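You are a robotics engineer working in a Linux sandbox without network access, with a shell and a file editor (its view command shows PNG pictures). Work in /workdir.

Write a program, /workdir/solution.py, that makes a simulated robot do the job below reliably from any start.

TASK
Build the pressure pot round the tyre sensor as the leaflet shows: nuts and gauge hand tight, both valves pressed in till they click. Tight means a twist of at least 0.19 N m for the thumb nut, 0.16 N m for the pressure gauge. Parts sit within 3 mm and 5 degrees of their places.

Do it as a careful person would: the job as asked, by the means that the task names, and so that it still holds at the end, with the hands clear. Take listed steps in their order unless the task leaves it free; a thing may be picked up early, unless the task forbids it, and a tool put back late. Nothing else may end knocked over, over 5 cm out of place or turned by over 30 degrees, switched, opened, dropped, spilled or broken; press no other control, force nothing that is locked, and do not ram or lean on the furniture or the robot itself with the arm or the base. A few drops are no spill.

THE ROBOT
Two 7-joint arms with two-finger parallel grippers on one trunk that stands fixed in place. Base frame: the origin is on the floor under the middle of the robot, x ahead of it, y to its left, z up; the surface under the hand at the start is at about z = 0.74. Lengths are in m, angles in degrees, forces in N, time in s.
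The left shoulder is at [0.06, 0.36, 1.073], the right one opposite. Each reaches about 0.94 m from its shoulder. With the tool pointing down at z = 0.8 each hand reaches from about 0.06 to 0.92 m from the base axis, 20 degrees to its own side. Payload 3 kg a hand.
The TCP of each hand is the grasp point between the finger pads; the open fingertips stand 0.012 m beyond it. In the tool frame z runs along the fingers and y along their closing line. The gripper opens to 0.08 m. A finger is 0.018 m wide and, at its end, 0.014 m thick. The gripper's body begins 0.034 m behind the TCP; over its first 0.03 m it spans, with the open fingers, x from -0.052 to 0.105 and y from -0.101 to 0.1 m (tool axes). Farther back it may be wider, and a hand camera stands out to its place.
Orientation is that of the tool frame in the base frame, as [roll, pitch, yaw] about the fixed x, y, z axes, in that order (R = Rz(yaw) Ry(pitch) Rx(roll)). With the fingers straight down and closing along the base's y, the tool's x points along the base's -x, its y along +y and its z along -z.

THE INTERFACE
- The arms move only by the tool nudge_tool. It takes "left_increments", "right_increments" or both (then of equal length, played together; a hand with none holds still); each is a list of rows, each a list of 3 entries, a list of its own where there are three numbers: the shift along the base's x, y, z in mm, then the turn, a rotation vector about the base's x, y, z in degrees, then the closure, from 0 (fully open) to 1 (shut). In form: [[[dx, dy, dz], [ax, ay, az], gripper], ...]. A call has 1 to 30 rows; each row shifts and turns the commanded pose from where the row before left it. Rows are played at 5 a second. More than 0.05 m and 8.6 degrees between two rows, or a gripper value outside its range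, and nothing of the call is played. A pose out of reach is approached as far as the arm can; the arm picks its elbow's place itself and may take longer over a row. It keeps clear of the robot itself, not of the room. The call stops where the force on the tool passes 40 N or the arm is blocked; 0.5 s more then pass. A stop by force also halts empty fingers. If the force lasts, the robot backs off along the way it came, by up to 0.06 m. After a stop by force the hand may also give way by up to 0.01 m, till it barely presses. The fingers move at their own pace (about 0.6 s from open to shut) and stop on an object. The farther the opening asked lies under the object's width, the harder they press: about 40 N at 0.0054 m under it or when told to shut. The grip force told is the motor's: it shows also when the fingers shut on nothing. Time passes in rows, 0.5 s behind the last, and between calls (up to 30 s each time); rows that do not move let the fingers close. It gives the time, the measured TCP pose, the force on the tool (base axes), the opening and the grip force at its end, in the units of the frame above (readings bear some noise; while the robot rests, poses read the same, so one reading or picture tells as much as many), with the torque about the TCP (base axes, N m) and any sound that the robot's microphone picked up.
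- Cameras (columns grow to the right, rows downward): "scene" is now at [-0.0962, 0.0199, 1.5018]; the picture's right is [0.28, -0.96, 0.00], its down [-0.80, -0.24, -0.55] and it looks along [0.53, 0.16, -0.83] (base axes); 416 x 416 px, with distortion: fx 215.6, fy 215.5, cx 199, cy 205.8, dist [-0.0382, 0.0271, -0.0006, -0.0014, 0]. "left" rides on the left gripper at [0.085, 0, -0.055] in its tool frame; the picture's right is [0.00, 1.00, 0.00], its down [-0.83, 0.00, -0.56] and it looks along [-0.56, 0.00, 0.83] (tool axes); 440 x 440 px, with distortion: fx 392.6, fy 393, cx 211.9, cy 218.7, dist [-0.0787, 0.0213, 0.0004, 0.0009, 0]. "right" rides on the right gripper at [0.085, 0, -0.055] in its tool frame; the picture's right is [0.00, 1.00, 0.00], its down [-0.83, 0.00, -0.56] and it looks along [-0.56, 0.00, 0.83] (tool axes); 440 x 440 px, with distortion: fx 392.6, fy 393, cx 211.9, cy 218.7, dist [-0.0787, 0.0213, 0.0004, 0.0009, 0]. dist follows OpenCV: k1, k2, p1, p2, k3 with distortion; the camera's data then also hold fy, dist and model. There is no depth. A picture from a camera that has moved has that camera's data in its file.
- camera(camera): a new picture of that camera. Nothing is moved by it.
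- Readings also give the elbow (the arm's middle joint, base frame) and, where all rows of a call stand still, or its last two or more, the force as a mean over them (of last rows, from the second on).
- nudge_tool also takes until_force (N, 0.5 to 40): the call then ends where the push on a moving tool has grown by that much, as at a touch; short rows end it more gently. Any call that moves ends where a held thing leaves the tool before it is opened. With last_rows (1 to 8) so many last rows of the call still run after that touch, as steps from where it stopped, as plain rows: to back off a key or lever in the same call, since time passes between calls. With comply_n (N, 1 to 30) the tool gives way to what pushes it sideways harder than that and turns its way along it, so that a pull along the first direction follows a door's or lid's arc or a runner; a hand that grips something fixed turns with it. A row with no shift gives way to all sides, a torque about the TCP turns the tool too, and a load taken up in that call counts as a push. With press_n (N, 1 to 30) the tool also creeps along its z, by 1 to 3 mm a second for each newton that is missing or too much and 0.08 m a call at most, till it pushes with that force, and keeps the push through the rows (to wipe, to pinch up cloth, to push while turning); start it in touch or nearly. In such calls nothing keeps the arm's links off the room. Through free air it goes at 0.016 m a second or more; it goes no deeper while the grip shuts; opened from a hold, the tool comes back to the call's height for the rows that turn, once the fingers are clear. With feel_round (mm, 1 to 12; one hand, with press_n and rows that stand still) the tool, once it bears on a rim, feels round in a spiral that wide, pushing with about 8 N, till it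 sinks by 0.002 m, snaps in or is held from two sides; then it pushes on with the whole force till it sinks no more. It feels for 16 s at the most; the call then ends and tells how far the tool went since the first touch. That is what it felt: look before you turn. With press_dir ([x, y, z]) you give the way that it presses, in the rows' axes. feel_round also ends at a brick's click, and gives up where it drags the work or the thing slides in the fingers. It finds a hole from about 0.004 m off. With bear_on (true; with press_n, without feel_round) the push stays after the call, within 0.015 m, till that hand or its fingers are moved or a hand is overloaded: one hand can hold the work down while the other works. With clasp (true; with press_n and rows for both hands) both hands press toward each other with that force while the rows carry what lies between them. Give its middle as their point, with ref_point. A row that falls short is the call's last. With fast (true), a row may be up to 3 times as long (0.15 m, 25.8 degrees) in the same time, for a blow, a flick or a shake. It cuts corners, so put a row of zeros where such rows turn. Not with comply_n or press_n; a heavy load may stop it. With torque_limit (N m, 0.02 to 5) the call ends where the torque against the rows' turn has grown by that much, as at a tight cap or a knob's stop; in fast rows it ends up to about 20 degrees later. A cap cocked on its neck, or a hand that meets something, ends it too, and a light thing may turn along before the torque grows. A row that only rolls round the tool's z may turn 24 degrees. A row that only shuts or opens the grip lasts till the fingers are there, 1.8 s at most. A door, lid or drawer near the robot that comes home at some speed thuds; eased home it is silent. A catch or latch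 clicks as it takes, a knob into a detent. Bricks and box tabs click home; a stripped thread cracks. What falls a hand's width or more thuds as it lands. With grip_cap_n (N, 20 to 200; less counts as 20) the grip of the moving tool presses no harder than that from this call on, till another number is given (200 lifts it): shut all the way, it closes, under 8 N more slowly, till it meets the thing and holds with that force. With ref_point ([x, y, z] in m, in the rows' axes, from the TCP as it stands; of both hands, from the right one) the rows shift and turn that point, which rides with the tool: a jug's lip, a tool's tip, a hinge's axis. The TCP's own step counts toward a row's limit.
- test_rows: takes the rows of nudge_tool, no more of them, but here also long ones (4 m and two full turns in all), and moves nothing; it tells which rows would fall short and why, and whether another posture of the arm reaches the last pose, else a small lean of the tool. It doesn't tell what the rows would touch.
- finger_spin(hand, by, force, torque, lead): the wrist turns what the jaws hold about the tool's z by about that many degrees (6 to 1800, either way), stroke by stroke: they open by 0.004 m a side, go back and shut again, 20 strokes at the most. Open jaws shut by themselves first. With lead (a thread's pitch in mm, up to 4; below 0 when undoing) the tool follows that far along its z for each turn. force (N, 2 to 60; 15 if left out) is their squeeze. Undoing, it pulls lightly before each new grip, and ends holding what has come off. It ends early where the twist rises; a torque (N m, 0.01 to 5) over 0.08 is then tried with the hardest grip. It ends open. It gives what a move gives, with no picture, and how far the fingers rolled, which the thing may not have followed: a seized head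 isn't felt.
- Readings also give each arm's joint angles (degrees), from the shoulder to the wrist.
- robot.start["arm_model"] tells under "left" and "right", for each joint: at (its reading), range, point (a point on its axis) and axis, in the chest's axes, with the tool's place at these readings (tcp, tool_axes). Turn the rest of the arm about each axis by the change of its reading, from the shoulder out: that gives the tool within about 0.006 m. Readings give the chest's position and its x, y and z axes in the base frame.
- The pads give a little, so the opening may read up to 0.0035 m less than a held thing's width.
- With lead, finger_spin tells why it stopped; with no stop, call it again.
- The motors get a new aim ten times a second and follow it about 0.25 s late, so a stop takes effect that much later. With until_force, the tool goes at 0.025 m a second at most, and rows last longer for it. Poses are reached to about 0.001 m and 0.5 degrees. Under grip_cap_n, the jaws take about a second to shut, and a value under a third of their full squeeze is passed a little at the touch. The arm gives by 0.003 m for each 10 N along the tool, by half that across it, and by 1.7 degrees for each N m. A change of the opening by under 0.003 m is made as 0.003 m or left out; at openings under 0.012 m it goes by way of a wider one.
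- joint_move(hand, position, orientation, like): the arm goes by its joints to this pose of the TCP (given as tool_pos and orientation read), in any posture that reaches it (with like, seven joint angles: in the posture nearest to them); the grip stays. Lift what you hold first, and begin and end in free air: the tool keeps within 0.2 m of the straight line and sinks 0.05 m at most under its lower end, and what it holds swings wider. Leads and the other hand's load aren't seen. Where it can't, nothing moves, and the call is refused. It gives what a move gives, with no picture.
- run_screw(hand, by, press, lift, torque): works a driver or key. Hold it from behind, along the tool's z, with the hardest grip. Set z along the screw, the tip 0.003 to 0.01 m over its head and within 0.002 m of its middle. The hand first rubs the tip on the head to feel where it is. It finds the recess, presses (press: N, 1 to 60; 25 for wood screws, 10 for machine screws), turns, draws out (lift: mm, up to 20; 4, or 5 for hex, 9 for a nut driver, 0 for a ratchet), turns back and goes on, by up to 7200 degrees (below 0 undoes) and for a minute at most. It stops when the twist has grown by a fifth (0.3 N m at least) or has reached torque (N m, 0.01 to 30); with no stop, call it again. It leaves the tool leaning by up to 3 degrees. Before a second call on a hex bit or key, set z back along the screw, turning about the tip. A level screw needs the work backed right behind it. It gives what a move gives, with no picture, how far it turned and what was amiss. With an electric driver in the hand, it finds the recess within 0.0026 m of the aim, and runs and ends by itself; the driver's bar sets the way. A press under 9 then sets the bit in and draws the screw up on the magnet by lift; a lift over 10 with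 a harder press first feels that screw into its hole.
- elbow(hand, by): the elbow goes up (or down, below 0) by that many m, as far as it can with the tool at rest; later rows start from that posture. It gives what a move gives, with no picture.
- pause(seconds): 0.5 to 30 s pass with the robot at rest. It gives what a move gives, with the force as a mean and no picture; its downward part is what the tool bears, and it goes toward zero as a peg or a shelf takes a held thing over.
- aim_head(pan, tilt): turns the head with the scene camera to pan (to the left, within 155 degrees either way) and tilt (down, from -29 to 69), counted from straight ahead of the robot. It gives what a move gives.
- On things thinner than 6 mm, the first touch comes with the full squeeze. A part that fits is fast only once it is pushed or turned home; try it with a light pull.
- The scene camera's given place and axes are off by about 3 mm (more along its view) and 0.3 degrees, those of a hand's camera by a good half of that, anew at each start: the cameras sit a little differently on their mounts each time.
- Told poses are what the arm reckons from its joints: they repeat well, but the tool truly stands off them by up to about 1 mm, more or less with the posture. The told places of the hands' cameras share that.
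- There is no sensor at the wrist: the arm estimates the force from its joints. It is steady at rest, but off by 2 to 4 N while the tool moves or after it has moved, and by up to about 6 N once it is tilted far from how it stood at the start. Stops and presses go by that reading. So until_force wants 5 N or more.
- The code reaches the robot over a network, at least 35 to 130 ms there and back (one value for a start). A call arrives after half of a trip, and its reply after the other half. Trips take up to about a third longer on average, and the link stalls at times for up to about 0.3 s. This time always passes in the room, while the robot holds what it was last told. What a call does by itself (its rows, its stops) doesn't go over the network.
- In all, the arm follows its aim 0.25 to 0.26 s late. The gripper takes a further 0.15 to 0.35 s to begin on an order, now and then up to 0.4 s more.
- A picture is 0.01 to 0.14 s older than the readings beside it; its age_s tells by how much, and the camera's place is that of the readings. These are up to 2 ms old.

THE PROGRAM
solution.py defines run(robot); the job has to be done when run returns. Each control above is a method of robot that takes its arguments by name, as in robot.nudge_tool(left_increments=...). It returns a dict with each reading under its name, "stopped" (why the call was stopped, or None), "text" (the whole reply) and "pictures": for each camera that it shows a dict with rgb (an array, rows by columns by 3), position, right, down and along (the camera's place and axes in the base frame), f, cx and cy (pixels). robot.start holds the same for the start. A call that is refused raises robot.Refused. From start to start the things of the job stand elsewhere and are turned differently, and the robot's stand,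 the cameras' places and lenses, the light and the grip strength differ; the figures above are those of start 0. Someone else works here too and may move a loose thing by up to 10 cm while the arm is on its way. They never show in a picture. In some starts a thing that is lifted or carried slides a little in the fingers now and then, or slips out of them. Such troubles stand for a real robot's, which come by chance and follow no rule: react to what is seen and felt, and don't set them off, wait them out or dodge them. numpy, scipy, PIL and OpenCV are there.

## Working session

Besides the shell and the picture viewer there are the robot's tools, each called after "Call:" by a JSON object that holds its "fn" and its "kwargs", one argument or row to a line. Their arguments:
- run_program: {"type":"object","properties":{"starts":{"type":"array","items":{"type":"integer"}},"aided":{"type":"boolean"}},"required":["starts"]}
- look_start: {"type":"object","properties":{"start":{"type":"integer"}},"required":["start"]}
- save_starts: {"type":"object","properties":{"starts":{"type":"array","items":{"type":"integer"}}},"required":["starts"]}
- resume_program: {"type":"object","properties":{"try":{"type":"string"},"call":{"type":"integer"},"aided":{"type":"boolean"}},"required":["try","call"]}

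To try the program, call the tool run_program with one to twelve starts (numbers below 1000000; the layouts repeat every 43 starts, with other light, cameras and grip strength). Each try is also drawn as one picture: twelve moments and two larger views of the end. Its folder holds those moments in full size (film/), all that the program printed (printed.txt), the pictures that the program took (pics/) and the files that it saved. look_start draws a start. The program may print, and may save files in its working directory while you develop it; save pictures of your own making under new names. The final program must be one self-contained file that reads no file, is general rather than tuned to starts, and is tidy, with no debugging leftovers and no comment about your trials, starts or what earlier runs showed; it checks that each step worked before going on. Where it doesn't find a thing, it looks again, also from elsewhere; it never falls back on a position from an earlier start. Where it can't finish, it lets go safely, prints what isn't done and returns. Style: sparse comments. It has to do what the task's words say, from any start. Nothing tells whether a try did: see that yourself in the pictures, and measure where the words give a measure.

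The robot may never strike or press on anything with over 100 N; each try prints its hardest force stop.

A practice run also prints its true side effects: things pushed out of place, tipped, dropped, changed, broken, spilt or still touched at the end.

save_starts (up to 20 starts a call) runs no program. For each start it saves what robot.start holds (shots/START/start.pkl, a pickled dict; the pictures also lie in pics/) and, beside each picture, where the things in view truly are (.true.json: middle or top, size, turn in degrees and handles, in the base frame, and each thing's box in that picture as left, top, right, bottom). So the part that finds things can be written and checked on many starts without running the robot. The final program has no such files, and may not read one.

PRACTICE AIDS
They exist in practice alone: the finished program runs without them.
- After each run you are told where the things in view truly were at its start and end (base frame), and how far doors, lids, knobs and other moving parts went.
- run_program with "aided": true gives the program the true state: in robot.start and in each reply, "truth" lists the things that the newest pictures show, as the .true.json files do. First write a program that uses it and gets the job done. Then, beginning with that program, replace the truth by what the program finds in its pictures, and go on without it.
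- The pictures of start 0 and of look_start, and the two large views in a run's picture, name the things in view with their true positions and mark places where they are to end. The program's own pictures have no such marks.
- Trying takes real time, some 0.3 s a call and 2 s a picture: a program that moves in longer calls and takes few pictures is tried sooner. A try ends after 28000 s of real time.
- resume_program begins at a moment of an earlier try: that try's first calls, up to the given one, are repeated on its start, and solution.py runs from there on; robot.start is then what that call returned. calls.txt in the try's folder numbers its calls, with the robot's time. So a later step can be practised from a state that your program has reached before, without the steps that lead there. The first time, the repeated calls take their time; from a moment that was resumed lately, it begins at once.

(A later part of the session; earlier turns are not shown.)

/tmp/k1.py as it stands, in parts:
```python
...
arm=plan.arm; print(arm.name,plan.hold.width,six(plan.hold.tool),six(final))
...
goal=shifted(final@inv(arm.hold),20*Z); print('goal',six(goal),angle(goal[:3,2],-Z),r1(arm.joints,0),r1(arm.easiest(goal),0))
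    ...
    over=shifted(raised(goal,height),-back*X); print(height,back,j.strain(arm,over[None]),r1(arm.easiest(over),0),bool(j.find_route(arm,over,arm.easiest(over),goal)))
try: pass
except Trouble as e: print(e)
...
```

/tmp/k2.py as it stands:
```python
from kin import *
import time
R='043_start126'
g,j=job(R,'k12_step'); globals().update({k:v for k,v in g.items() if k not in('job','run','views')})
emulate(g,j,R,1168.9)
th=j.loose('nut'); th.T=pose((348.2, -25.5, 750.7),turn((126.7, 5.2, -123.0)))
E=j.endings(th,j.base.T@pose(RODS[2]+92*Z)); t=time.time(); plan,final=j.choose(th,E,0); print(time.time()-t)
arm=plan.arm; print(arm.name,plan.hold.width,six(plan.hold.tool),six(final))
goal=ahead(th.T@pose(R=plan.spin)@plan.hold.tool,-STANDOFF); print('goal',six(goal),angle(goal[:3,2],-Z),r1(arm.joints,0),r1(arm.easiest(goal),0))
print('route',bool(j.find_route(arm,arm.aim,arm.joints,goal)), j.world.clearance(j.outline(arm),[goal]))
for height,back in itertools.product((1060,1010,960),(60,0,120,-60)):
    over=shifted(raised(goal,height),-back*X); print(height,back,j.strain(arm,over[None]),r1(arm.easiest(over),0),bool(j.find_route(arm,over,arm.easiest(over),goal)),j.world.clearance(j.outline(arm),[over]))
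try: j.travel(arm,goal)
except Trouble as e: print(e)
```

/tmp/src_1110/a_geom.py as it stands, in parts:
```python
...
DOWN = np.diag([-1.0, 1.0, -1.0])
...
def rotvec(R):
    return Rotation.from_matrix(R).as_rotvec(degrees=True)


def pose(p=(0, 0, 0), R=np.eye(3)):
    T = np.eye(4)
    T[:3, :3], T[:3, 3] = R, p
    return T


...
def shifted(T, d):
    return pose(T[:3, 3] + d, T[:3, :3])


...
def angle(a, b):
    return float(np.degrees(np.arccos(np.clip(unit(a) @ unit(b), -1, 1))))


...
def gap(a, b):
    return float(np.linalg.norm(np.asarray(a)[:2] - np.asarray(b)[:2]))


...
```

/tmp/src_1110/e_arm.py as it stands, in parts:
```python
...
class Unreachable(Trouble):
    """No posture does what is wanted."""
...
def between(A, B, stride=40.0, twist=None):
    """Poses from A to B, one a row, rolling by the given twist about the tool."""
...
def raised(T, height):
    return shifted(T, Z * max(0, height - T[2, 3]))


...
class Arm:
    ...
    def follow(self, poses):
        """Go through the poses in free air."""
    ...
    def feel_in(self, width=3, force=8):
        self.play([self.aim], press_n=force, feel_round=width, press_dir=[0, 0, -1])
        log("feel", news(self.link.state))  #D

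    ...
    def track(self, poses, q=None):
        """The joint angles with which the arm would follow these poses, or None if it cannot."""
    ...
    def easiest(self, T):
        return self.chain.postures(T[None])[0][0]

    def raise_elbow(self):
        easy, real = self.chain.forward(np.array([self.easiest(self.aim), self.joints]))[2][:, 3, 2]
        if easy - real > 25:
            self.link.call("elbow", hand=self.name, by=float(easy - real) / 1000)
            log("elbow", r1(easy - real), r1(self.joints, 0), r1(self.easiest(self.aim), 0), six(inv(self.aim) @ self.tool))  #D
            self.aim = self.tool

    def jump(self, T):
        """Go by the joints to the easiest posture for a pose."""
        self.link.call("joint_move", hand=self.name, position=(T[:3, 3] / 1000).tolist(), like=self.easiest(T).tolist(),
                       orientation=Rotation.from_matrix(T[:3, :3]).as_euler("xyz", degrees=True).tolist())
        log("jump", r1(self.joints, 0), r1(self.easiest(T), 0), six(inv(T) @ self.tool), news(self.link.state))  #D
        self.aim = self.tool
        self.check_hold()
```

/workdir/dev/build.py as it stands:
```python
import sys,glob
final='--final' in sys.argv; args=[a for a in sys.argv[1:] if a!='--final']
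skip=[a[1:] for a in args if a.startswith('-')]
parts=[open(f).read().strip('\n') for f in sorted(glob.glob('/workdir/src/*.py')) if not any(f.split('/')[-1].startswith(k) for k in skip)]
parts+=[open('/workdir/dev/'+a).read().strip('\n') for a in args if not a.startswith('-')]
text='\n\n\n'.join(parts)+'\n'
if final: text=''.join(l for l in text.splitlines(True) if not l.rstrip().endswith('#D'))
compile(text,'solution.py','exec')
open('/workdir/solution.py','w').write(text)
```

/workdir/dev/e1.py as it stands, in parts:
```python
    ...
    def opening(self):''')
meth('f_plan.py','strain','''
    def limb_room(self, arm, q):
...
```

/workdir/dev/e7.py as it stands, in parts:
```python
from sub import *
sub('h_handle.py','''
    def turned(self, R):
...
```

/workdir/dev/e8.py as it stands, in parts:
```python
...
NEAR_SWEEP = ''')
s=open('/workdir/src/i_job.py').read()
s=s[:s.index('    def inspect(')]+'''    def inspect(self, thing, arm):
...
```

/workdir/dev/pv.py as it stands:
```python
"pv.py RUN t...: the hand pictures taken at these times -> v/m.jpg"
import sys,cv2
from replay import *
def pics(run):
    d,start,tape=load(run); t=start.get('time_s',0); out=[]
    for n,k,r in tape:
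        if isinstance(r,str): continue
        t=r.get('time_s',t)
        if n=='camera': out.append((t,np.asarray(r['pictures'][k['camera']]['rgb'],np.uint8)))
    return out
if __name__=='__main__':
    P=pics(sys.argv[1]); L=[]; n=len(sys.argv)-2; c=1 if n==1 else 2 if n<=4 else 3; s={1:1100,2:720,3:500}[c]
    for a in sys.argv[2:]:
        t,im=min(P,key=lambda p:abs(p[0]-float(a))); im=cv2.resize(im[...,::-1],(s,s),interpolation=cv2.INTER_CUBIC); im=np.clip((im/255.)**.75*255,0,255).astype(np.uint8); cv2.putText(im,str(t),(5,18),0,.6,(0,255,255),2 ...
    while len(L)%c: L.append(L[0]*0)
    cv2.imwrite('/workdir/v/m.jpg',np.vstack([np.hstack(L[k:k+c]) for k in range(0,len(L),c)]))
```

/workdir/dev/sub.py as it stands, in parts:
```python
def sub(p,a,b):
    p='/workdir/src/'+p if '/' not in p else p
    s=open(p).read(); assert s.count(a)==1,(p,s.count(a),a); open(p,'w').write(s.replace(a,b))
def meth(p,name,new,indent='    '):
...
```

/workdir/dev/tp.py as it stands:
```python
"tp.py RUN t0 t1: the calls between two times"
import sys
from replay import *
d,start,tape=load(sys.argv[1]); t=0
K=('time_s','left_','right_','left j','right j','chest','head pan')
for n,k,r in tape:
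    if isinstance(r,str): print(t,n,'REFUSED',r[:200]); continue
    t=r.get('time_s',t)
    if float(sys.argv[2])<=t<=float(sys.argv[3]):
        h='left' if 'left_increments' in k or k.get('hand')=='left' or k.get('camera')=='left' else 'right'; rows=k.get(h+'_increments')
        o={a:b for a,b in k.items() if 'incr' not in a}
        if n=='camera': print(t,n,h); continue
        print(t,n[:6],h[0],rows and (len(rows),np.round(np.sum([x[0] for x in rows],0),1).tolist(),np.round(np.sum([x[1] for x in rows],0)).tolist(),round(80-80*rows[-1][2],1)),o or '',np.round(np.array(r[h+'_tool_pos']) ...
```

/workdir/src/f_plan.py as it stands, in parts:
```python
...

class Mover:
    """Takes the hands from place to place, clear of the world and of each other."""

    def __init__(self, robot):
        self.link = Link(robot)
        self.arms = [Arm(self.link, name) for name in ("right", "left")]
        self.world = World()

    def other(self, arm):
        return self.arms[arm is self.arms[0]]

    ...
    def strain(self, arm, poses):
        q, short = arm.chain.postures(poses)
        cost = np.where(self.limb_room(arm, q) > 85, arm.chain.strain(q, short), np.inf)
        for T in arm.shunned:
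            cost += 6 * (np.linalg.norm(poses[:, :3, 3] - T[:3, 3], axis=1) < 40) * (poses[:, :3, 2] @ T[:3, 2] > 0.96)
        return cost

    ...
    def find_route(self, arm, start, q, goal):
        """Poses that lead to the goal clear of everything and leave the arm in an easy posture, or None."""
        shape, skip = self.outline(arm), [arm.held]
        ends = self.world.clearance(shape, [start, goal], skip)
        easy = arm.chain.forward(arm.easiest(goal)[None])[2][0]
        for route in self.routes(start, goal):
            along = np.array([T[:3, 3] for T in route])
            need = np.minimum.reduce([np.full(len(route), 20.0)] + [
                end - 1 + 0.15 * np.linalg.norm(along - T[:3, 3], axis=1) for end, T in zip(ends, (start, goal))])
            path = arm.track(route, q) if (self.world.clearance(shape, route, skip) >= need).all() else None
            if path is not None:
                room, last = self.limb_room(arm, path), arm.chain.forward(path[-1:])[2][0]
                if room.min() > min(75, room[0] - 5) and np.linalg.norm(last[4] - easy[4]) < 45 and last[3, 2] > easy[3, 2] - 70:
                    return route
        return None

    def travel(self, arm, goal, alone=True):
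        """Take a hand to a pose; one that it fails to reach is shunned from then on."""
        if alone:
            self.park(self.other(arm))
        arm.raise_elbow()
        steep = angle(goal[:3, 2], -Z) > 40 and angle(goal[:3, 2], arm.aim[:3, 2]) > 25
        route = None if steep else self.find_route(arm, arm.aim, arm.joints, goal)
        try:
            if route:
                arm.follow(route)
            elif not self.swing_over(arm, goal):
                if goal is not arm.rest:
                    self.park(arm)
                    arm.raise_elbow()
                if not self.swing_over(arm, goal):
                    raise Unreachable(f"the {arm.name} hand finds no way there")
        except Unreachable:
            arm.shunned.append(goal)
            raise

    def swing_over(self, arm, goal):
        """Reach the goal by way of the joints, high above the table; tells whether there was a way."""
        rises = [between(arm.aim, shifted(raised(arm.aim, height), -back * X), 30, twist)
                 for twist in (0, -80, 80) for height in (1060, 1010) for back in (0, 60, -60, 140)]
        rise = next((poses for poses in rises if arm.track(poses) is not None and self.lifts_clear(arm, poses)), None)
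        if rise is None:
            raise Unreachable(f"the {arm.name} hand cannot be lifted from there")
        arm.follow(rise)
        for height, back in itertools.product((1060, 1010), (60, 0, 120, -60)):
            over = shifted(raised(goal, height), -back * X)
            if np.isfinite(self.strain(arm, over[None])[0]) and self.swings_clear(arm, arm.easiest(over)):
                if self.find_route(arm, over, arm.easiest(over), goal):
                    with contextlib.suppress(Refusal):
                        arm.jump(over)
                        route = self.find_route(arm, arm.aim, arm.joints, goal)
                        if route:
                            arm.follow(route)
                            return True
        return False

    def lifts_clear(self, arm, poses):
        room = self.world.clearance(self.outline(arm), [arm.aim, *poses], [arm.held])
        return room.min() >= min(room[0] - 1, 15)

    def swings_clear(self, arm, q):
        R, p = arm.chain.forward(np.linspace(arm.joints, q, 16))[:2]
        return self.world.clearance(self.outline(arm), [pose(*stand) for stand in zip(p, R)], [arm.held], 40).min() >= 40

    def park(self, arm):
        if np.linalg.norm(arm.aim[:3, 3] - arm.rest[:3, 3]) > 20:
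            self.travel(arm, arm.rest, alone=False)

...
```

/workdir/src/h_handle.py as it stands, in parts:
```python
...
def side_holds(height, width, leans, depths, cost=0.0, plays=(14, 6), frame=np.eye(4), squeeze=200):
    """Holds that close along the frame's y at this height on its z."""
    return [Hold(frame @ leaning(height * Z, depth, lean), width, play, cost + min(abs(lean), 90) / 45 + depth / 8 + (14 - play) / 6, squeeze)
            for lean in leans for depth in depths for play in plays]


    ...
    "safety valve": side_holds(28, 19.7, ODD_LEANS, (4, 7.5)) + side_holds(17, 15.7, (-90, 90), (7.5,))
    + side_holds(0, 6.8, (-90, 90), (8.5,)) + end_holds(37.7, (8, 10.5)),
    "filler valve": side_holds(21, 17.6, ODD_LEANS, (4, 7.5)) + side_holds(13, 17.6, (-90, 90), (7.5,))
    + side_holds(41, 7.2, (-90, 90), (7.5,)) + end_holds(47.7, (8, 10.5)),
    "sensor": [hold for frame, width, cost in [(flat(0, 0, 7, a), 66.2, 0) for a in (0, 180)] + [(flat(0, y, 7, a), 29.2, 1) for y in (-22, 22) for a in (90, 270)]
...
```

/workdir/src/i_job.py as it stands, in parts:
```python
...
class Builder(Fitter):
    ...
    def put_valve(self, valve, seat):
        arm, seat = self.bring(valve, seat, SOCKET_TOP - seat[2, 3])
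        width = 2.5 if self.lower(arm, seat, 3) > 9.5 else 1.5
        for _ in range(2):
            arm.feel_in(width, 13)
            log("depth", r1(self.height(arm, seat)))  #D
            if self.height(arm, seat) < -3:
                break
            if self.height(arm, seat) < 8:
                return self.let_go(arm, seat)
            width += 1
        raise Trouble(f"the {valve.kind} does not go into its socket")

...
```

```bash
cd /workdir/dev; export PYTHONPATH=.:$PYTHONPATH; python3 tp.py 043_start122 80 112 | cut -c1-250; for f in ../runs/04[0-3]*/log.txt ../runs/039*/log.txt; do echo $f; awk '/STEP 2/{exit} /lower|feel|depth|lean|>>|push/{print}' $f | cut -c1-120 | sed 's/the .* tool went since the first touch://' | awk '{ $1=""; printf "%s;", $0} END{print ""}' | sed 's/ lower/\n  lower/g' | sed 's/\[[^]]*,[^]]*,[^]]*,[^]]*,[^]]*,[^]]*\]//g' | cut -c1-230; done; python3 pv.py 043_start122 80 81.5 111 117 >/dev/null
```

```text
80.3 nudge_ l (7, [59.7, -0.5, -235.6], [0.0, 0.0, -0.0], 0.0)  [564.5, -21.2, 823.7] F [-2.7, 1.7, -2.0] Tz -0.15 w 18.5 38.8 
80.3 camera left
81.4 nudge_ l (1, [0.2, 0.7, -5.3], [1.0, -0.0, 0.0], 0.0)  [564.4, -19.7, 818.3] F [-1.8, 0.7, 0.0] Tz 0.06 w 18.5 38.9 
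81.4 camera left
82.5 nudge_ l (1, [0.5, -0.2, 1.5], [-3.0, 1.0, -0.0], 0.0)  [564.6, -20.4, 819.7] F [-0.9, 0.1, -1.2] Tz 0.18 w 18.5 39.4 
83.2 nudge_ l (1, [0.3, 0.3, 0.5], [0.0, 0.0, 0.0], 0.0)  [564.8, -20.4, 819.9] F [-1.0, 0.4, -1.4] Tz 0.16 w 18.5 38.8 
84.0 nudge_ l (1, [0.2, 0.3, 0.4], [0.0, 0.0, 0.0], 0.0)  [565.7, -18.9, 820.8] F [-1.1, -0.3, -2.3] Tz 0.14 w 18.5 39.5 
84.8 nudge_ l (1, [-0.5, -0.8, -0.2], [0.0, 0.0, 0.0], 0.0)  [564.8, -20.2, 820.9] F [-1.4, 0.8, -1.9] Tz 0.02 w 18.5 39.5 
86.5 nudge_ l (9, [0.0, 0.0, -12.2], [-0.0, -0.0, -0.0], 0.0) {'until_force': 7} [565.1, -20.1, 816.3] F [-2.6, 0.5, 1.1] Tz -0.01 w 18.5 39.4 stopped in row 6 (left hand): the force on the tool changed by as much as was asked; the commanded pose now
103.4 nudge_ l (1, [0.0, 0.0, 0.0], [0.0, 0.0, 0.0], 0.0) {'press_n': 13, 'feel_round': 2.5, 'press_dir': [0, 0, -1]} [566.6, -19.4, 811.2] F [-4.6, 3.1, 7.8] Tz 0.02 w 18.5 38.7 the left tool went since the first touch: [0.0017, 0.0009, -0.005]
105.7 nudge_ l (1, [0.0, 0.0, 0.0], [0.0, 0.0, 0.0], 26.7)  [566.6, -19.4, 811.3] F [-2.1, -0.5, -0.8] Tz 0.02 w 26.5 0.1 
106.7 nudge_ l (2, [-5.8, -10.8, 6.7], [-0.0, -0.0, -0.0], 26.7)  [560.5, -30.7, 815.3] F [0.3, 1.1, -1.8] Tz 0.0 w 26.5 0.0 
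107.7 nudge_ l (2, [-12.9, -24.0, 14.8], [-0.0, -0.0, -0.0], 26.7)  [548.0, -55.1, 830.6] F [-2.1, 0.8, -2.4] Tz -0.13 w 26.5 0.0 
109.0 nudge_ l (1, [0.0, 0.0, 0.0], [0.0, 0.0, 0.0], 80.0) {'grip_cap_n': 200} [547.8, -55.4, 830.5] F [-2.2, 1.1, -2.6] Tz -0.14 w 79.8 0.1 
111.9 nudge_ l (9, [19.8, 39.5, 10.9], [-47.0, 43.0, -26.0], 80.0)  [567.2, -16.4, 841.2] F [-0.5, 0.6, -1.0] Tz -0.03 w 79.8 0.1 
111.9 camera left
../runs/040_start16/log.txt

  lower True [-0.5, 0.2, 7.7] [-0.3, 1.1, -3.2]; feel [0.0004, -0.0002, -0.0021]; depth 4.1; lean 0.6 [2.3, -0.3, 0.0] ; push 2 14.8 6 [0.3, -0.0, 1.9] [-0.7, -1.1, 13.5];
  lower True [-0.8, 0.4, 10.6] [-1.1, 0.0, 2.5]; feel [-0.0013, 0.0002, -0.0046] | stopped in row 1 (left hand): it sank a; depth 5.2; lean 0.69 [-0.9, -1.4, 0.0] ; push 2 15.8 6 [-0.1, 0.6, 1.3] [-1.5, -1.6, 14.1];
../runs/040_start22/log.txt

  lower True [-0.0, 0.8, 8.6] [-3.3, -0.4, -0.1]; feel [-0.0001, 0.001, -0.0055]; depth 2.7; lean 0.67 [1.3, 1.1, 0.0] ; push 3 17.8 6 [0.5, 0.4, 1.5] [-1.1, -0.8, 12.9];
  lower True [-0.1, 0.3, 11.2] [0.2, -1.3, 1.0]; feel [0.0004, 0.0014, -0.0045] | stopped in row 1 (right hand): it sank; depth 5.1; lean 0.84 [2.7, 1.2, 0.0] ; push 3 18.1 6 [0.3, -0.5, 1.6] [0.8, -0.4, 15.5];
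../runs/040_start37/log.txt

  lower True [0.1, 0.3, 8.1] [-4.4, 2.9, 2.4]; feel [-0.0008, 0.0005, -0.0052]; depth 2.5; lean 0.61 [0.0, 0.9, 0.0] ; push 2 17.5 6 [0.4, 0.0, 1.7] [3.2, -1.7, 13.1];
  lower True [0.5, -0.3, 9.3] [4.8, -2.5, 4.0]; feel [0.0, 0.0, -0.0049]; depth 4.0; lean 0.73 [0.8, 1.1, 0.0] ; push 2 16.6 6 [0.3, -0.0, 2.0] [1.8, -1.4, 13.9];
../runs/040_start41/log.txt

  lower True [0.9, -0.3, 11.4] [0.7, -0.8, 2.1]; feel [-0.0008, -0.0039, -0.0072] | stopped in row 1 (left hand): it sank; depth 4.0; lean 0.6 [-2.3, -4.2, 0.0] ; push 4 20.2 6 [-0.6, -0.4, 1.0] [-5.6, -0.8, 20.4];
  lower True [-0.7, -0.1, 9.4] [-0.2, -0.9, 2.3]; feel [0.0, 0.0001, -0.0043]; depth 4.8; lean 0.69 [1.0, -0.3, 0.0] ; push 3 18.5 6 [0.5, -0.1, 1.3] [0.7, -0.4, 17.1];
../runs/041_start14/log.txt

  lower True [-0.1, -0.2, 8.0] [-0.6, 3.4, 2.3]; feel [-0.001, 0.0003, -0.0054]; depth 2.1; lean 0.56 [-0.5, 0.4, 0.0] ; push 2 15.8 6 [-0.0, 0.1, 1.4] [-0.9, 3.1, 14.1];
  lower True [-1.0, -0.1, 9.6] [0.8, -2.1, 3.8]; feel [-0.0004, -0.0013, -0.0043] | stopped in row 1 (right hand): it san; depth 5.3; lean 0.78 [0.5, -2.4, 0.0] ; push 3 17.0 6 [0.6, -0.4, 1.6] [2.2, -2.3, 14.1];
../runs/041_start26/log.txt

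  lower True [0.1, 0.4, 6.0] [-3.7, 0.8, -3.3]; feel [0.0004, -0.0001, -0.0021]; depth 2.5; lean 0.57 [1.7, 0.8, 0.0] ; push 2 15.5 6 [0.6, 0.2, 1.5] [3.0, 1.6, 12.7];
  lower True [-0.9, 0.5, 8.8] [-3.8, 1.1, 1.1]; feel [0.0, -0.0001, -0.004]; depth 4.5; lean 0.64 [1.1, -1.5, 0.0] ; push 2 17.0 6 [0.6, 0.0, 1.2] [-1.8, 0.4, 13.6];
../runs/041_start27/log.txt

  lower True [-0.1, -0.0, 8.7] [1.5, -0.7, 3.4]; feel [-0.0007, 0.0011, -0.0053]; depth 3.1; lean 0.55 [-0.1, 0.8, 0.0] ; push 3 22.8 6 [0.3, 0.0, 2.0] [4.1, 2.7, 13.4];
  lower False [-0.1, -0.2, 2.8] [-2.4, -2.8, -0.8]; feel [-0.0029, 0.0, -0.0107] | stopped in row 1 (right hand): it sank an; depth -18.3; lean 0.14 [-2.2, -0.0, 0.0] ; >> filler valve: the filler valve does not stand in its socke
  lower True [-0.7, 0.2, 11.8] [-3.3, 0.2, 4.4]; feel [0.001, -0.0004, -0.0049] | stopped in row 1 (left hand): it sank an; depth 5.5; lean 0.75 [3.0, -3.6, 0.0] ; push 2 15.8 6 [-0.4, -0.1, 1.8] [2.2, -2.4, 12.2];
../runs/041_start7/log.txt

  lower True [-0.0, 0.0, 7.6] [1.4, -0.1, -0.4]; feel [-0.0003, 0.0005, -0.0038]; depth 3.5; lean 0.58 [0.2, 0.6, 0.0] ; push 3 17.5 6 [0.7, 0.6, 1.8] [0.3, 3.8, 15.3]; >> the fingers did not close on the filler valve;
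  lower True [0.0, -0.2, 10.5] [1.6, 1.7, -0.8]; feel [-0.0012, 0.0, -0.0039] | stopped in row 1 (left hand): it sank and; depth 4.7; lean 0.61 [-0.5, 0.9, 0.0] ; push 3 18.2 6 [0.2, 0.5, 1.6] [1.1, -1.2, 13.6];
../runs/042_start11/log.txt

  lower True [0.0, -0.1, 6.7] [0.9, 2.1, -1.3]; feel [0.0008, 0.0003, -0.0028]; depth 2.5; lean 0.64 [1.1, 0.5, 0.0] ; push 3 18.9 6 [0.1, -0.0, 1.9] [-0.3, -1.0, 17.7];
  lower True [-0.4, -0.3, 10.5] [0.2, 0.5, 3.2]; feel [-0.001, -0.0009, -0.0043] | stopped in row 1 (right hand): it sank; depth 5.9; lean 0.7 [0.1, -1.3, 0.0] ; push 3 17.7 6 [0.2, -0.2, 1.5] [0.7, 0.7, 14.9];
../runs/042_start17/log.txt
 >> safety valve: dropped safety valve;
  lower True [-0.4, 0.1, 8.2] [-2.8, 0.0, 6.3]; feel [-0.0002, 0.0002, -0.0044]; depth 3.9; lean 0.68 [-1.7, 0.1, 0.0] ; push 2 17.4 6 [-0.3, 0.1, 1.7] [-1.6, -0.7, 12.1];
  lower True [-0.5, 0.6, 11.7] [-0.3, -0.1, 4.1]; feel [-0.0005, -0.0002, -0.0054]; depth 4.3; lean 0.75 [2.2, -0.8, 0.0] ; push 2 15.9 6 [-0.2, 0.0, 1.5] [2.5, -0.3, 13.2];
../runs/042_start34/log.txt
 >> safety valve: dropped safety valve;
  lower True [0.1, -0.7, 10.3] [1.5, 1.7, 2.5]; feel [-0.0021, 0.0009, -0.007]; depth 1.6; lean 0.66 [-0.7, 1.3, 0.0] ; push 3 19.0 6 [0.2, -0.0, 1.9] [-2.4, -1.1, 16.6];
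  lower True [-0.1, -0.0, 9.3] [2.6, 3.7, 2.7]; feel [-0.0003, 0.0, -0.0041]; depth 4.5; lean 0.79 [0.9, -0.9, 0.0] ; push 3 19.6 6 [1.2, -0.7, 1.6] [1.3, -0.7, 16.0];
../runs/042_start5/log.txt
 >> safety valve: dropped safety valve; lean 0.11 [-0.7, -1.2, 0.0] ; >> safety valve: the safety valve does not stand in its socket; >> safety valve: the safety valve slipped out of the fingers; >> safety valve: the safety valve 
  lower True [0.7, -0.6, 6.6] [0.0, -3.7, -3.5]; feel [0.0003, 0.0004, -0.0023]; depth 3.5; lean 0.6 [-0.1, 1.1, 0.0] ; push 2 17.2 6 [-0.0, 0.1, 1.7] [4.3, -1.6, 11.5];
  lower True [-0.7, 0.2, 8.1] [-0.1, -4.8, -3.3]; feel [0.0, -0.0001, -0.0014]; depth 5.6; lean 0.63 [2.1, -1.5, 0.0] ; push 3 20.3 6 [0.8, -1.0, 3.0] [1.0, -2.6, 18.1];
../runs/043_start107/log.txt
 >> safety valve: the safety valve slipped out of the fingers; >> safety valve: the safety valve is nowhere to be seen; >> safety valve: the safety valve is nowhere to be seen; >> safety valve: the safety valve is nowhere to be se
../runs/043_start119/log.txt

  lower True [0.2, -0.6, 8.2] [-1.3, 0.2, 4.0]; feel [0.0004, -0.0006, -0.0048]; depth 3.0; lean 0.61 [-0.4, 0.0, 0.0] ; push 3 20.1 6 [0.2, 0.1, 1.9] [-1.7, 1.3, 18.1];
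  lower True [-0.4, -0.2, 9.4] [0.8, 1.3, 3.5]; feel [-0.0004, -0.0002, -0.0045]; depth 4.7; lean 0.73 [1.4, -1.1, 0.0] ; push 3 16.8 6 [0.5, 0.1, 1.6] [1.3, -0.3, 15.8];
../runs/043_start122/log.txt

  lower True [-0.1, -0.0, 10.6] [-2.6, 0.5, 1.1]; feel [0.0017, 0.0009, -0.005]; depth 5.5; lean 0.11 [-0.8, -0.8, 0.0] ; >> safety valve: the safety valve does not stand in its socket;
  lower True [0.1, 0.5, 6.9] [-0.5, -0.3, 0.1]; feel [-0.0004, -0.0002, -0.0024]; depth 3.4; lean 0.6 [0.6, -0.1, 0.0] ; push 3 18.7 6 [0.2, -0.1, 1.3] [-0.2, 0.8, 16.7];
  lower True [-0.1, 0.3, 8.1] [1.4, -0.2, -1.5]; feel [0.0005, -0.0001, -0.0015]; depth 5.6; lean 0.75 [2.4, -1.0, 0.0] ; push 3 16.5 6 [0.0, -0.2, 2.0] [0.6, 3.1, 14.6];
../runs/043_start126/log.txt

  lower True [-0.2, 0.9, 10.6] [-0.4, -2.4, 0.2]; feel [-0.0026, -0.0031, -0.0056]; depth 3.1; lean 0.59 [-1.0, -1.8, 0.0] ; push 2 15.7 6 [0.1, -0.3, 1.5] [-0.7, 0.4, 9.0];
  lower True [-0.5, -0.7, 9.1] [-0.2, -2.0, 3.5]; feel [-0.0003, -0.0001, -0.004]; depth 4.8; lean 0.8 [0.9, -0.2, 0.0] ; push 2 15.5 6 [0.2, -0.6, 1.7] [2.3, 0.6, 13.4];
../runs/039_start18/log.txt

  lower True [-0.3, -0.0, 8.5] [-2.1, 0.9, 3.9]; feel [-0.0003, 0.0011, -0.005]; depth 3.3; lean 0.62 [1.4, 0.8, 0.0] ; push 3 17.3 6 [0.2, 0.1, 1.8] [2.1, 2.7, 11.7];
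  lower True [-0.0, -0.3, 10.4] [-0.8, -0.4, 1.6]; feel [0.0001, 0.0002, -0.0039] | stops so far: 1, the hardest at 40 N |; depth 5.9; lean 0.79 [1.5, 0.0, 0.0] ; push 3 17.0 6 [0.0, -0.4, 1.8] [1.1, -0.7, 15.3];
../runs/039_start31/log.txt

  lower True [0.1, -0.3, 7.0] [-0.2, 2.8, -4.2]; feel [0.0, 0.0, -0.0023]; depth 3.6; lean 0.75 [-0.0, -1.4, 0.0] ; push 3 18.6 6 [0.2, -0.7, 1.4] [-0.9, -6.7, 15.7]; >> filler valve: the filler valve slipped out of the fingers;
  lower True [1.4, 0.4, 12.3] [-0.7, 2.9, -0.6]; feel [-0.0001, 0.0023, -0.0049] | stopped in row 1 (left hand): it sank a; depth 6.2; lean 0.66 [-0.8, 3.6, 0.0] ; push 2 16.2 6 [-0.2, -0.2, 1.7] [-0.7, 0.0, 12.1];
../runs/039_start37/log.txt

  lower False [0.2, 0.4, 3.4] [-3.2, 2.3, 1.6]; feel [0.0004, -0.0003, 0.0001]; depth -12.6; lean 0.12 [-0.8, -0.3, 0.0] ; >> safety valve: the safety valve does not stand in its socket; >> safety valve: the safety valve slipped o
  lower True [0.4, 0.4, 8.4] [-3.1, 2.1, 2.6]; feel [0.0001, -0.0012, -0.0045]; depth 3.5; lean 0.58 [0.7, -1.5, 0.0] ; push 2 17.3 6 [0.7, 0.1, 1.7] [2.5, 0.2, 13.4]; >> filler valve: the filler valve slipped out of the fingers; 
  lower True [-0.3, 0.4, 11.0] [6.3, -1.9, 1.5]; feel [0.0008, -0.0002, -0.0054] | stopped in row 1 (left hand): it sank a; depth 3.9; lean 0.72 [2.8, -1.6, 0.0] ; push 2 17.2 6 [0.4, 0.2, 1.4] [3.0, -2.4, 11.2];
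../runs/039_start38/log.txt
 >> safety valve: the safety valve slipped out of the fingers;
  lower True [-0.0, 0.5, 8.7] [-0.8, 1.9, -1.0]; feel [0.0003, 0.0, -0.005]; depth 3.5; lean 0.72 [0.9, 0.7, 0.0] ; push 3 18.1 6 [0.6, 0.3, 1.3] [-1.3, -1.1, 15.8];
  lower True [-0.3, 0.5, 10.5] [-0.9, 0.7, 2.8]; feel [-0.001, -0.0011, -0.0043] | stopped in row 1 (right hand): it sank; depth 5.4; lean 0.76 [0.6, -2.2, 0.0] ; push 3 17.5 6 [0.8, -0.8, 1.4] [1.6, -1.9, 15.1];
```

```bash
cd /workdir/dev; export PYTHONPATH=.:$PYTHONPATH; ls -l --time-style=+%H:%M:%S ../runs/043_start119/k*_step.pkl | awk '{printf "%s %s; ", substr($7,length($7)-11,3), $6}'; echo; ls -l --time-style=+%H:%M:%S ../runs/039_start18/k*_step.pkl | awk '{printf "%s %s; ", substr($7,length($7)-11,3), $6}'; echo; grep STEP ../runs/039_start18/log.txt | awk '{printf "%s ",$1}'; cat > /tmp/e6.py <<'EOF'
from sub import *
sub('f_plan.py','''            along = np.array([T[:3, 3] for T in route])
            need = np.minimum.reduce([np.full(len(route), 20.0)] + [
                end - 1 + 0.15 * np.linalg.norm(along - T[:3, 3], axis=1) for end, T in zip(ends, (start, goal))])
''','''            need = [min(20, *(leeway(T, U, room) for U, room in zip((start, goal), ends))) for T in route]
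''')
sub('f_plan.py','''class Mover:''','''def leeway(T, end, room):
    """The clearance asked of a pose on a route, given that at one of its ends; straight up and down the hand hardly strays."""
    astray = gap(T[:3, 3], end[:3, 3]) + 2 * np.linalg.norm(rotvec(T[:3, :3] @ end[:3, :3].T))
    return min(room - 1 + 0.15 * np.linalg.norm(T[:3, 3] - end[:3, 3]), max(8, room - 5) + 0.15 * astray)


class Mover:''')
meth('f_plan.py','travel','''
    def travel(self, arm, goal, alone=True):
        """Take a hand to a pose, if need be by way of an easy one; a pose that it fails to reach is shunned from then on."""
        if alone:
            self.park(self.other(arm))
        easy = pose(((goal[0, 3] + arm.aim[0, 3]) / 2, 280 * arm.side, 1010), DOWN)
        try:
            if not (self.make_for(arm, goal) or self.make_for(arm, easy) and self.make_for(arm, goal)):
                raise Unreachable(f"the {arm.name} hand finds no way there")
        except Unreachable:
            arm.shunned.append(goal)
            raise

    def make_for(self, arm, goal):
        arm.raise_elbow()
        route = self.find_route(arm, arm.aim, arm.joints, goal)
        steep = angle(goal[:3, 2], -Z) > 40 and angle(goal[:3, 2], arm.aim[:3, 2]) > 25
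        if not route or steep and abs(arm.track(route)[-1] - arm.easiest(goal)).max() > 50:
            self.swing_over(arm, goal)
            route = self.find_route(arm, arm.aim, arm.joints, goal)
        if route:
            arm.follow(route)
        return bool(route)
''')
meth('f_plan.py','swing_over','''
    def swing_over(self, arm, goal):
        """Go by way of the joints to an easy posture high over the goal, if there is one that leads down to it."""
        heights, backs = ((1010, 1060), (0, -60, 60, 120)) if arm.held else ((1060, 1010), (60, 0, 120, -60))
        overs = (shifted(raised(goal, height), -back * X) for height in heights for back in backs)
        overs = [T for T in overs if np.isfinite(self.strain(arm, T[None])[0]) and self.find_route(arm, T, arm.easiest(T), goal)]
        for height in heights if overs else ():
            rise = next((poses for poses in self.rises(arm, height) if arm.track(poses) is not None and self.lifts_clear(arm, poses)), None)
            if rise:
                arm.follow(rise)
                for T in overs:
                    with contextlib.suppress(Refusal):
                        if self.swings_clear(arm, arm.easiest(T)):
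                            return arm.jump(T)

    def rises(self, arm, height):
        """Ways up to this height; a load is first taken away from the table's edge."""
        inward = np.clip(self.world.board[0, 3] - 30 - arm.aim[0, 3], 0, 110) if arm.held else 0
        for twist, share, back in itertools.product((0, -80, 80), (1, 0.5, 0), (0, -60, 60, 140)):
            start = shifted(arm.aim, share * inward * X)
            yield between(arm.aim, start, 30) + between(start, shifted(raised(start, height), -back * X), 30, twist)
''')
sub('h_handle.py','''side_holds(0, 6.8, (-90, 90), (8.5,))''','''side_holds(0, 6.8, (-90, 90), (5, 8.5), 4)''')
sub('h_handle.py','''side_holds(41, 7.2, (-90, 90), (7.5,))''','''side_holds(41, 7.2, (-90, 90), (4, 7.5), 4)''')
sub('i_job.py','''        for _ in range(2):
            arm.feel_in(width, 13)''','''        for enough in (4.6 if valve.kind == "safety valve" else 6.5, 8):
            arm.feel_in(width, 13)''')
sub('i_job.py','''            if self.height(arm, seat) < 8:''','''            if self.height(arm, seat) < enough:''')
EOF
python3 /tmp/e6.py; sed -i 's/^try: pass/try: j.travel(arm,goal)/' /tmp/k1.py; OFFLINE=1 python3 /tmp/k1.py 2>&1 | grep -v "^103 \(right\|left\|10[16]0\)" | cut -c1-200;  OFFLINE=1 python3 /tmp/k2.py | tail -5 | cut -c1-200
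```

```text
k00 11:19:03; k01 11:21:56; k02 11:27:04; k03 11:29:58; k04 11:31:31; k05 11:32:57; k06 11:34:15; k07 11:35:52; k08 11:37:15; k09 11:38:32; k10 11:41:54; k11 11:48:42; k12 11:57:58; k13 12:02:09; k14 12:03:01; k15 12:03:26; k16 12:04:06; k17 12:06:21; 
k00 08:09:56; k01 08:12:37; k02 08:16:20; k03 08:17:17; k04 08:18:10; k05 08:18:50; k06 08:19:25; k07 08:20:11; k08 08:20:43; k09 08:21:11; k10 08:21:44; k11 08:25:58; k12 08:31:36; k13 08:35:56; k14 08:36:10; k15 08:36:33; k16 08:36:48; k17 08:38:58; 
47 210 425 494 567 615 661 719 764 800 842 1078 1295 1534 1555 1578 1596 1719 0 REPLAY OFF right [-182.5, 144.4, 26.3, -0.0, 0.0, 0.0]
0 REPLAY OFF left [-330.3, 52.1, -150.6, 1.3, 4.9, 30.0]
103 board [462.3, 46.2, 751.0, -0.0, 0.0, 0.5] brink [250.3, 35.8, 740.0, 0.0, 0.0, -0.2] leaflet [658.1, 18.8, 740.0, 0.0, 0.0, 0.1]
restage inf 14.0 [308.8, 8.8, 765.2, -148.6, 18.6, 86.3]
103 28.358326196670532
103 goal [337.2, -129.8, 788.3, 0.0, 180.0, 0.0] 0.00011459665254114654 [-37.0, -47.0, 19.0, 156.0, 15.0, 70.0, -28.0] [42.0, 32.0, 17.0, 123.0, -19.0, 28.0, 74.0]
103 route False
   rows right 25 [360.0, -440.0, 1080.0] zmax 1080 lean 0
   rows left 4 [432.0, 441.0, 1079.0] zmax 1079 lean 0
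   jump [337.0, -130.0, 1010.0]
jump [33.0, 7.0, 28.0, 120.0, -4.0, 54.0, 63.0] [33.0, 7.0, 28.0, 120.0, -4.0, 54.0, 63.0] [0.0, 0.0, 0.0, -0.0, -0.0, 0.0] 
   rows left 6 [337.0, -130.0, 788.0] zmax 973 lean 0
103 [30.0, 30.0, 30.0, 30.0, 30.0, 20.0, 20.0]
103 ([186.0, 186.0, 186.0, 186.0, 186.0, 186.0, 185.0], [40.0, 32.0, 19.0, 123.0, -22.0, 28.0, 76.0])
103 [('filler valve', [409.0, -311.0, 760.0]), ('washer', [429.0, -159.0, 760.0]), ('washer', [430.0, -214.0, 760.0]), ('washer', [428.0, -104.0, 760.0]), ('nut', [456.0, -62.0, 761.0]), ('nut', [367.
1168 960 120 [inf] [30.0, -46.0, 65.0, 170.0, -7.0, 28.0, -91.0] False [30.]
1168 960 -60 [3.94078618] [-16.0, -31.0, 67.0, 159.0, -51.0, 6.0, -80.0] False [30.]
   rows left 14 [360.0, 440.0, 1080.0] zmax 1080 lean 0
   rows right 30 [301.0, -29.0, 935.0] zmax 1081 lean 44
   rows right 6 [301.0, -29.0, 789.0] zmax 911 lean 44
```

```bash
cd /workdir; ls; wc -l src/*; cd dev; python3 build.py x_dev.py x_end.py; wc -l ../solution.py; python3 -c "import ast;ast.parse(open('/workdir/solution.py').read())"; cat x_dev.py x_end.py | head -120
```

```text
dev
pics
runs
shots
solution.py
src
start0
v
   241 src/a_geom.py
    69 src/b_models.py
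   157 src/c_vision.py
   355 src/d_detect.py
   232 src/e_arm.py
   240 src/f_plan.py
   139 src/g_find.py
   385 src/h_handle.py
   401 src/i_job.py
    14 src/j_run.py
  2233 total
2326 ../solution.py
import pickle,time,os,json
TRUTH=[None]; CLOCK=[None]; CAP=[2200,2700]
import builtins
def log(*a):
    if os.environ.get('OFFLINE') or not os.path.exists('solution.py') or os.getcwd()=='/workdir': return builtins.print(*a)
    with open('log.txt','a') as f: builtins.print('%4d'%(CLOCK[0].state.get('time_s',0) if CLOCK[0] else 0),*a,file=f)
def print(*a,**k): builtins.print(int(CLOCK[0].state.get('time_s',0)) if CLOCK[0] else 0,*a); os.path.exists('log.txt') and log('>>',*a)
KNOWN=('time_s','left_','right_','left j','right j','chest','head pan')
def news(r): return ' | '.join(l for l in r['text'].split('\n') if not l.startswith(KNOWN))
def keep(job,name):
    name='k%02d_%s'%(getattr(job,'step',0),name)
    while os.path.exists(name+'.pkl'): name+='+'
    w=job.world; out={'arm_model':job.model,'world':(w.board,w.leaflet,w.brink),'things':[{k:v for k,v in vars(t).items() if k not in('shape','views')} for t in w.things],
      'step':getattr(job,'step',0),'time':job.link.state['time_s'],'calls':job.link.robot.n,
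      'arms':[(a.mount,a.tint,a.aim,a.closure,a.held and a.held.kind,a.hold,a.grasp and vars(a.grasp)) for a in job.arms]}
    pickle.dump(out,open(name+'.pkl','wb'))
def restore(robot,cls,f):
    d=pickle.load(open(f,'rb')); robot.start.setdefault('arm_model',d['arm_model']); robot.n=d.get('calls',0)
    if 'time_s' not in robot.start: robot.start=dict(robot.pause(seconds=.5),arm_model=d['arm_model'])
    job=cls(robot); job.model=d['arm_model']; w=job.world; w.board,w.leaflet,w.brink=d['world']; job.step=d.get('step',0); CLOCK[0]=job.link
    for v in d['things']: t=Thing(v['kind'],v['T']); v.pop('shape',0); vars(t).update(v); w.things.append(t)
    for a,(m,tint,aim,c,held,hold,g) in zip(job.arms,d['arms']):
        a.mount,a.tint,a.aim,a.closure,a.hold=m,tint,aim,c,hold; a.aim=aim if np.linalg.norm(aim[:3,3]-a.tool[:3,3])<2 else (print('REPLAY OFF',a.name,six(inv(aim)@a.tool)),a.tool)[1]; a.held=held and Thing(held,np.eye(4))
        if g: a.grasp=Hold(None,0,0); vars(a.grasp).update(g)
    return job
def fresh(robot,cls):
    j=cls(robot); j.model=robot.start['arm_model']; CLOCK[0]=j.link; return j
r1=lambda x,n=1:np.round(x,n).tolist()
def six(T): return r1(np.r_[T[:3,3],rotvec(T[:3,:3])])
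def snap(name,view,bodies,half=None):
    im=cv2.resize(np.clip(view.rgb[...,::-1]*120/np.median(view.rgb),0,255).astype(np.uint8),None,fx=2,fy=2,interpolation=cv2.INTER_CUBIC)
    view=copy.copy(view); view.covers=view.covers[:1]
    for k,(shape,T) in enumerate(bodies):
        for u in Trace(view,shape,T,3,[b for j,b in enumerate(bodies) if j!=k],4).uv: cv2.circle(im,tuple(np.round((u*2+.5)*8).astype(int)),6,(0,255,0),-1,cv2.LINE_AA,3)
    cv2.imwrite(name+'.jpg',im,[cv2.IMWRITE_JPEG_QUALITY,88])
class Tape:
    def __init__(s,robot): s.r=robot; s.start=robot.start; s.Refused=robot.Refused; s.tape=[]; s.n=0
    def __getattr__(s,name):
        def f(**k):
            s.n+=1
            if s.n>CAP[0] or CLOCK[0] and CLOCK[0].state.get('time_s',0)>CAP[1]: raise SystemError('CAP')
            try: r=getattr(s.r,name)(**k)
            except s.Refused as e: s.tape.append((name,k,str(e))); raise
            s.tape.append((name,k,r)); TRUTH[0]=r.get('truth') or TRUTH[0]; return r
        return f
def taped(fn):
    def run(robot):
        t=Tape(robot)
        if getattr(robot,'offline',0)==1: return fn(t)
        try: fn(t)
        except Exception as e:
            import traceback; print('CRASH',repr(e),' < '.join('%s:%d'%(f.name,f.lineno) for f in traceback.extract_tb(e.__traceback__)[::-1][:6]))
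        finally:
            pickle.dump((t.start,t.tape[:400]),open('tape.pkl','wb'))
            for k in range(400,len(t.tape),400): pickle.dump(t.tape[k:k+400],open('tape%d.pkl'%(k//400),'wb'))
    return run
def where(e):
    import traceback; return ' < '.join(f.name for f in traceback.extract_tb(e.__traceback__)[::-1][:5])
def begin(j): j.model=j.link.state['arm_model']; CLOCK[0]=j.link
def epilogue(j): pass

NAMES={'base':'pot base','seal':'rubber seal','tube':'pot tube','lid':'pot lid','gauge':'pressure gauge','sensor':'sealed tyre sensor','safety valve':'safety valve','filler valve':'filler valve','washer':'thick washer','nut':'thumb nut'}
def true_of(thing):
    T=TRUTH[0]; T=T.get('things',T) if isinstance(T,dict) else T
    return min((t for t in T or [] if t['name']==NAMES[thing.kind]),key=lambda t:np.linalg.norm(np.array(t['centre'])*1e3-thing.centre),default=None)
def versus(thing):
    try:
        t=true_of(thing)
        return '' if not t else 'TRUE d=%s tilt %s/%d yaw %s z %s'%(r1(thing.centre-1e3*np.array(t['centre'])),t['tilt'],angle(thing.T[:3,2],Z),t['yaw'],t['centre'][2])
    except Exception as e: return repr(e)
run=taped(run)
```

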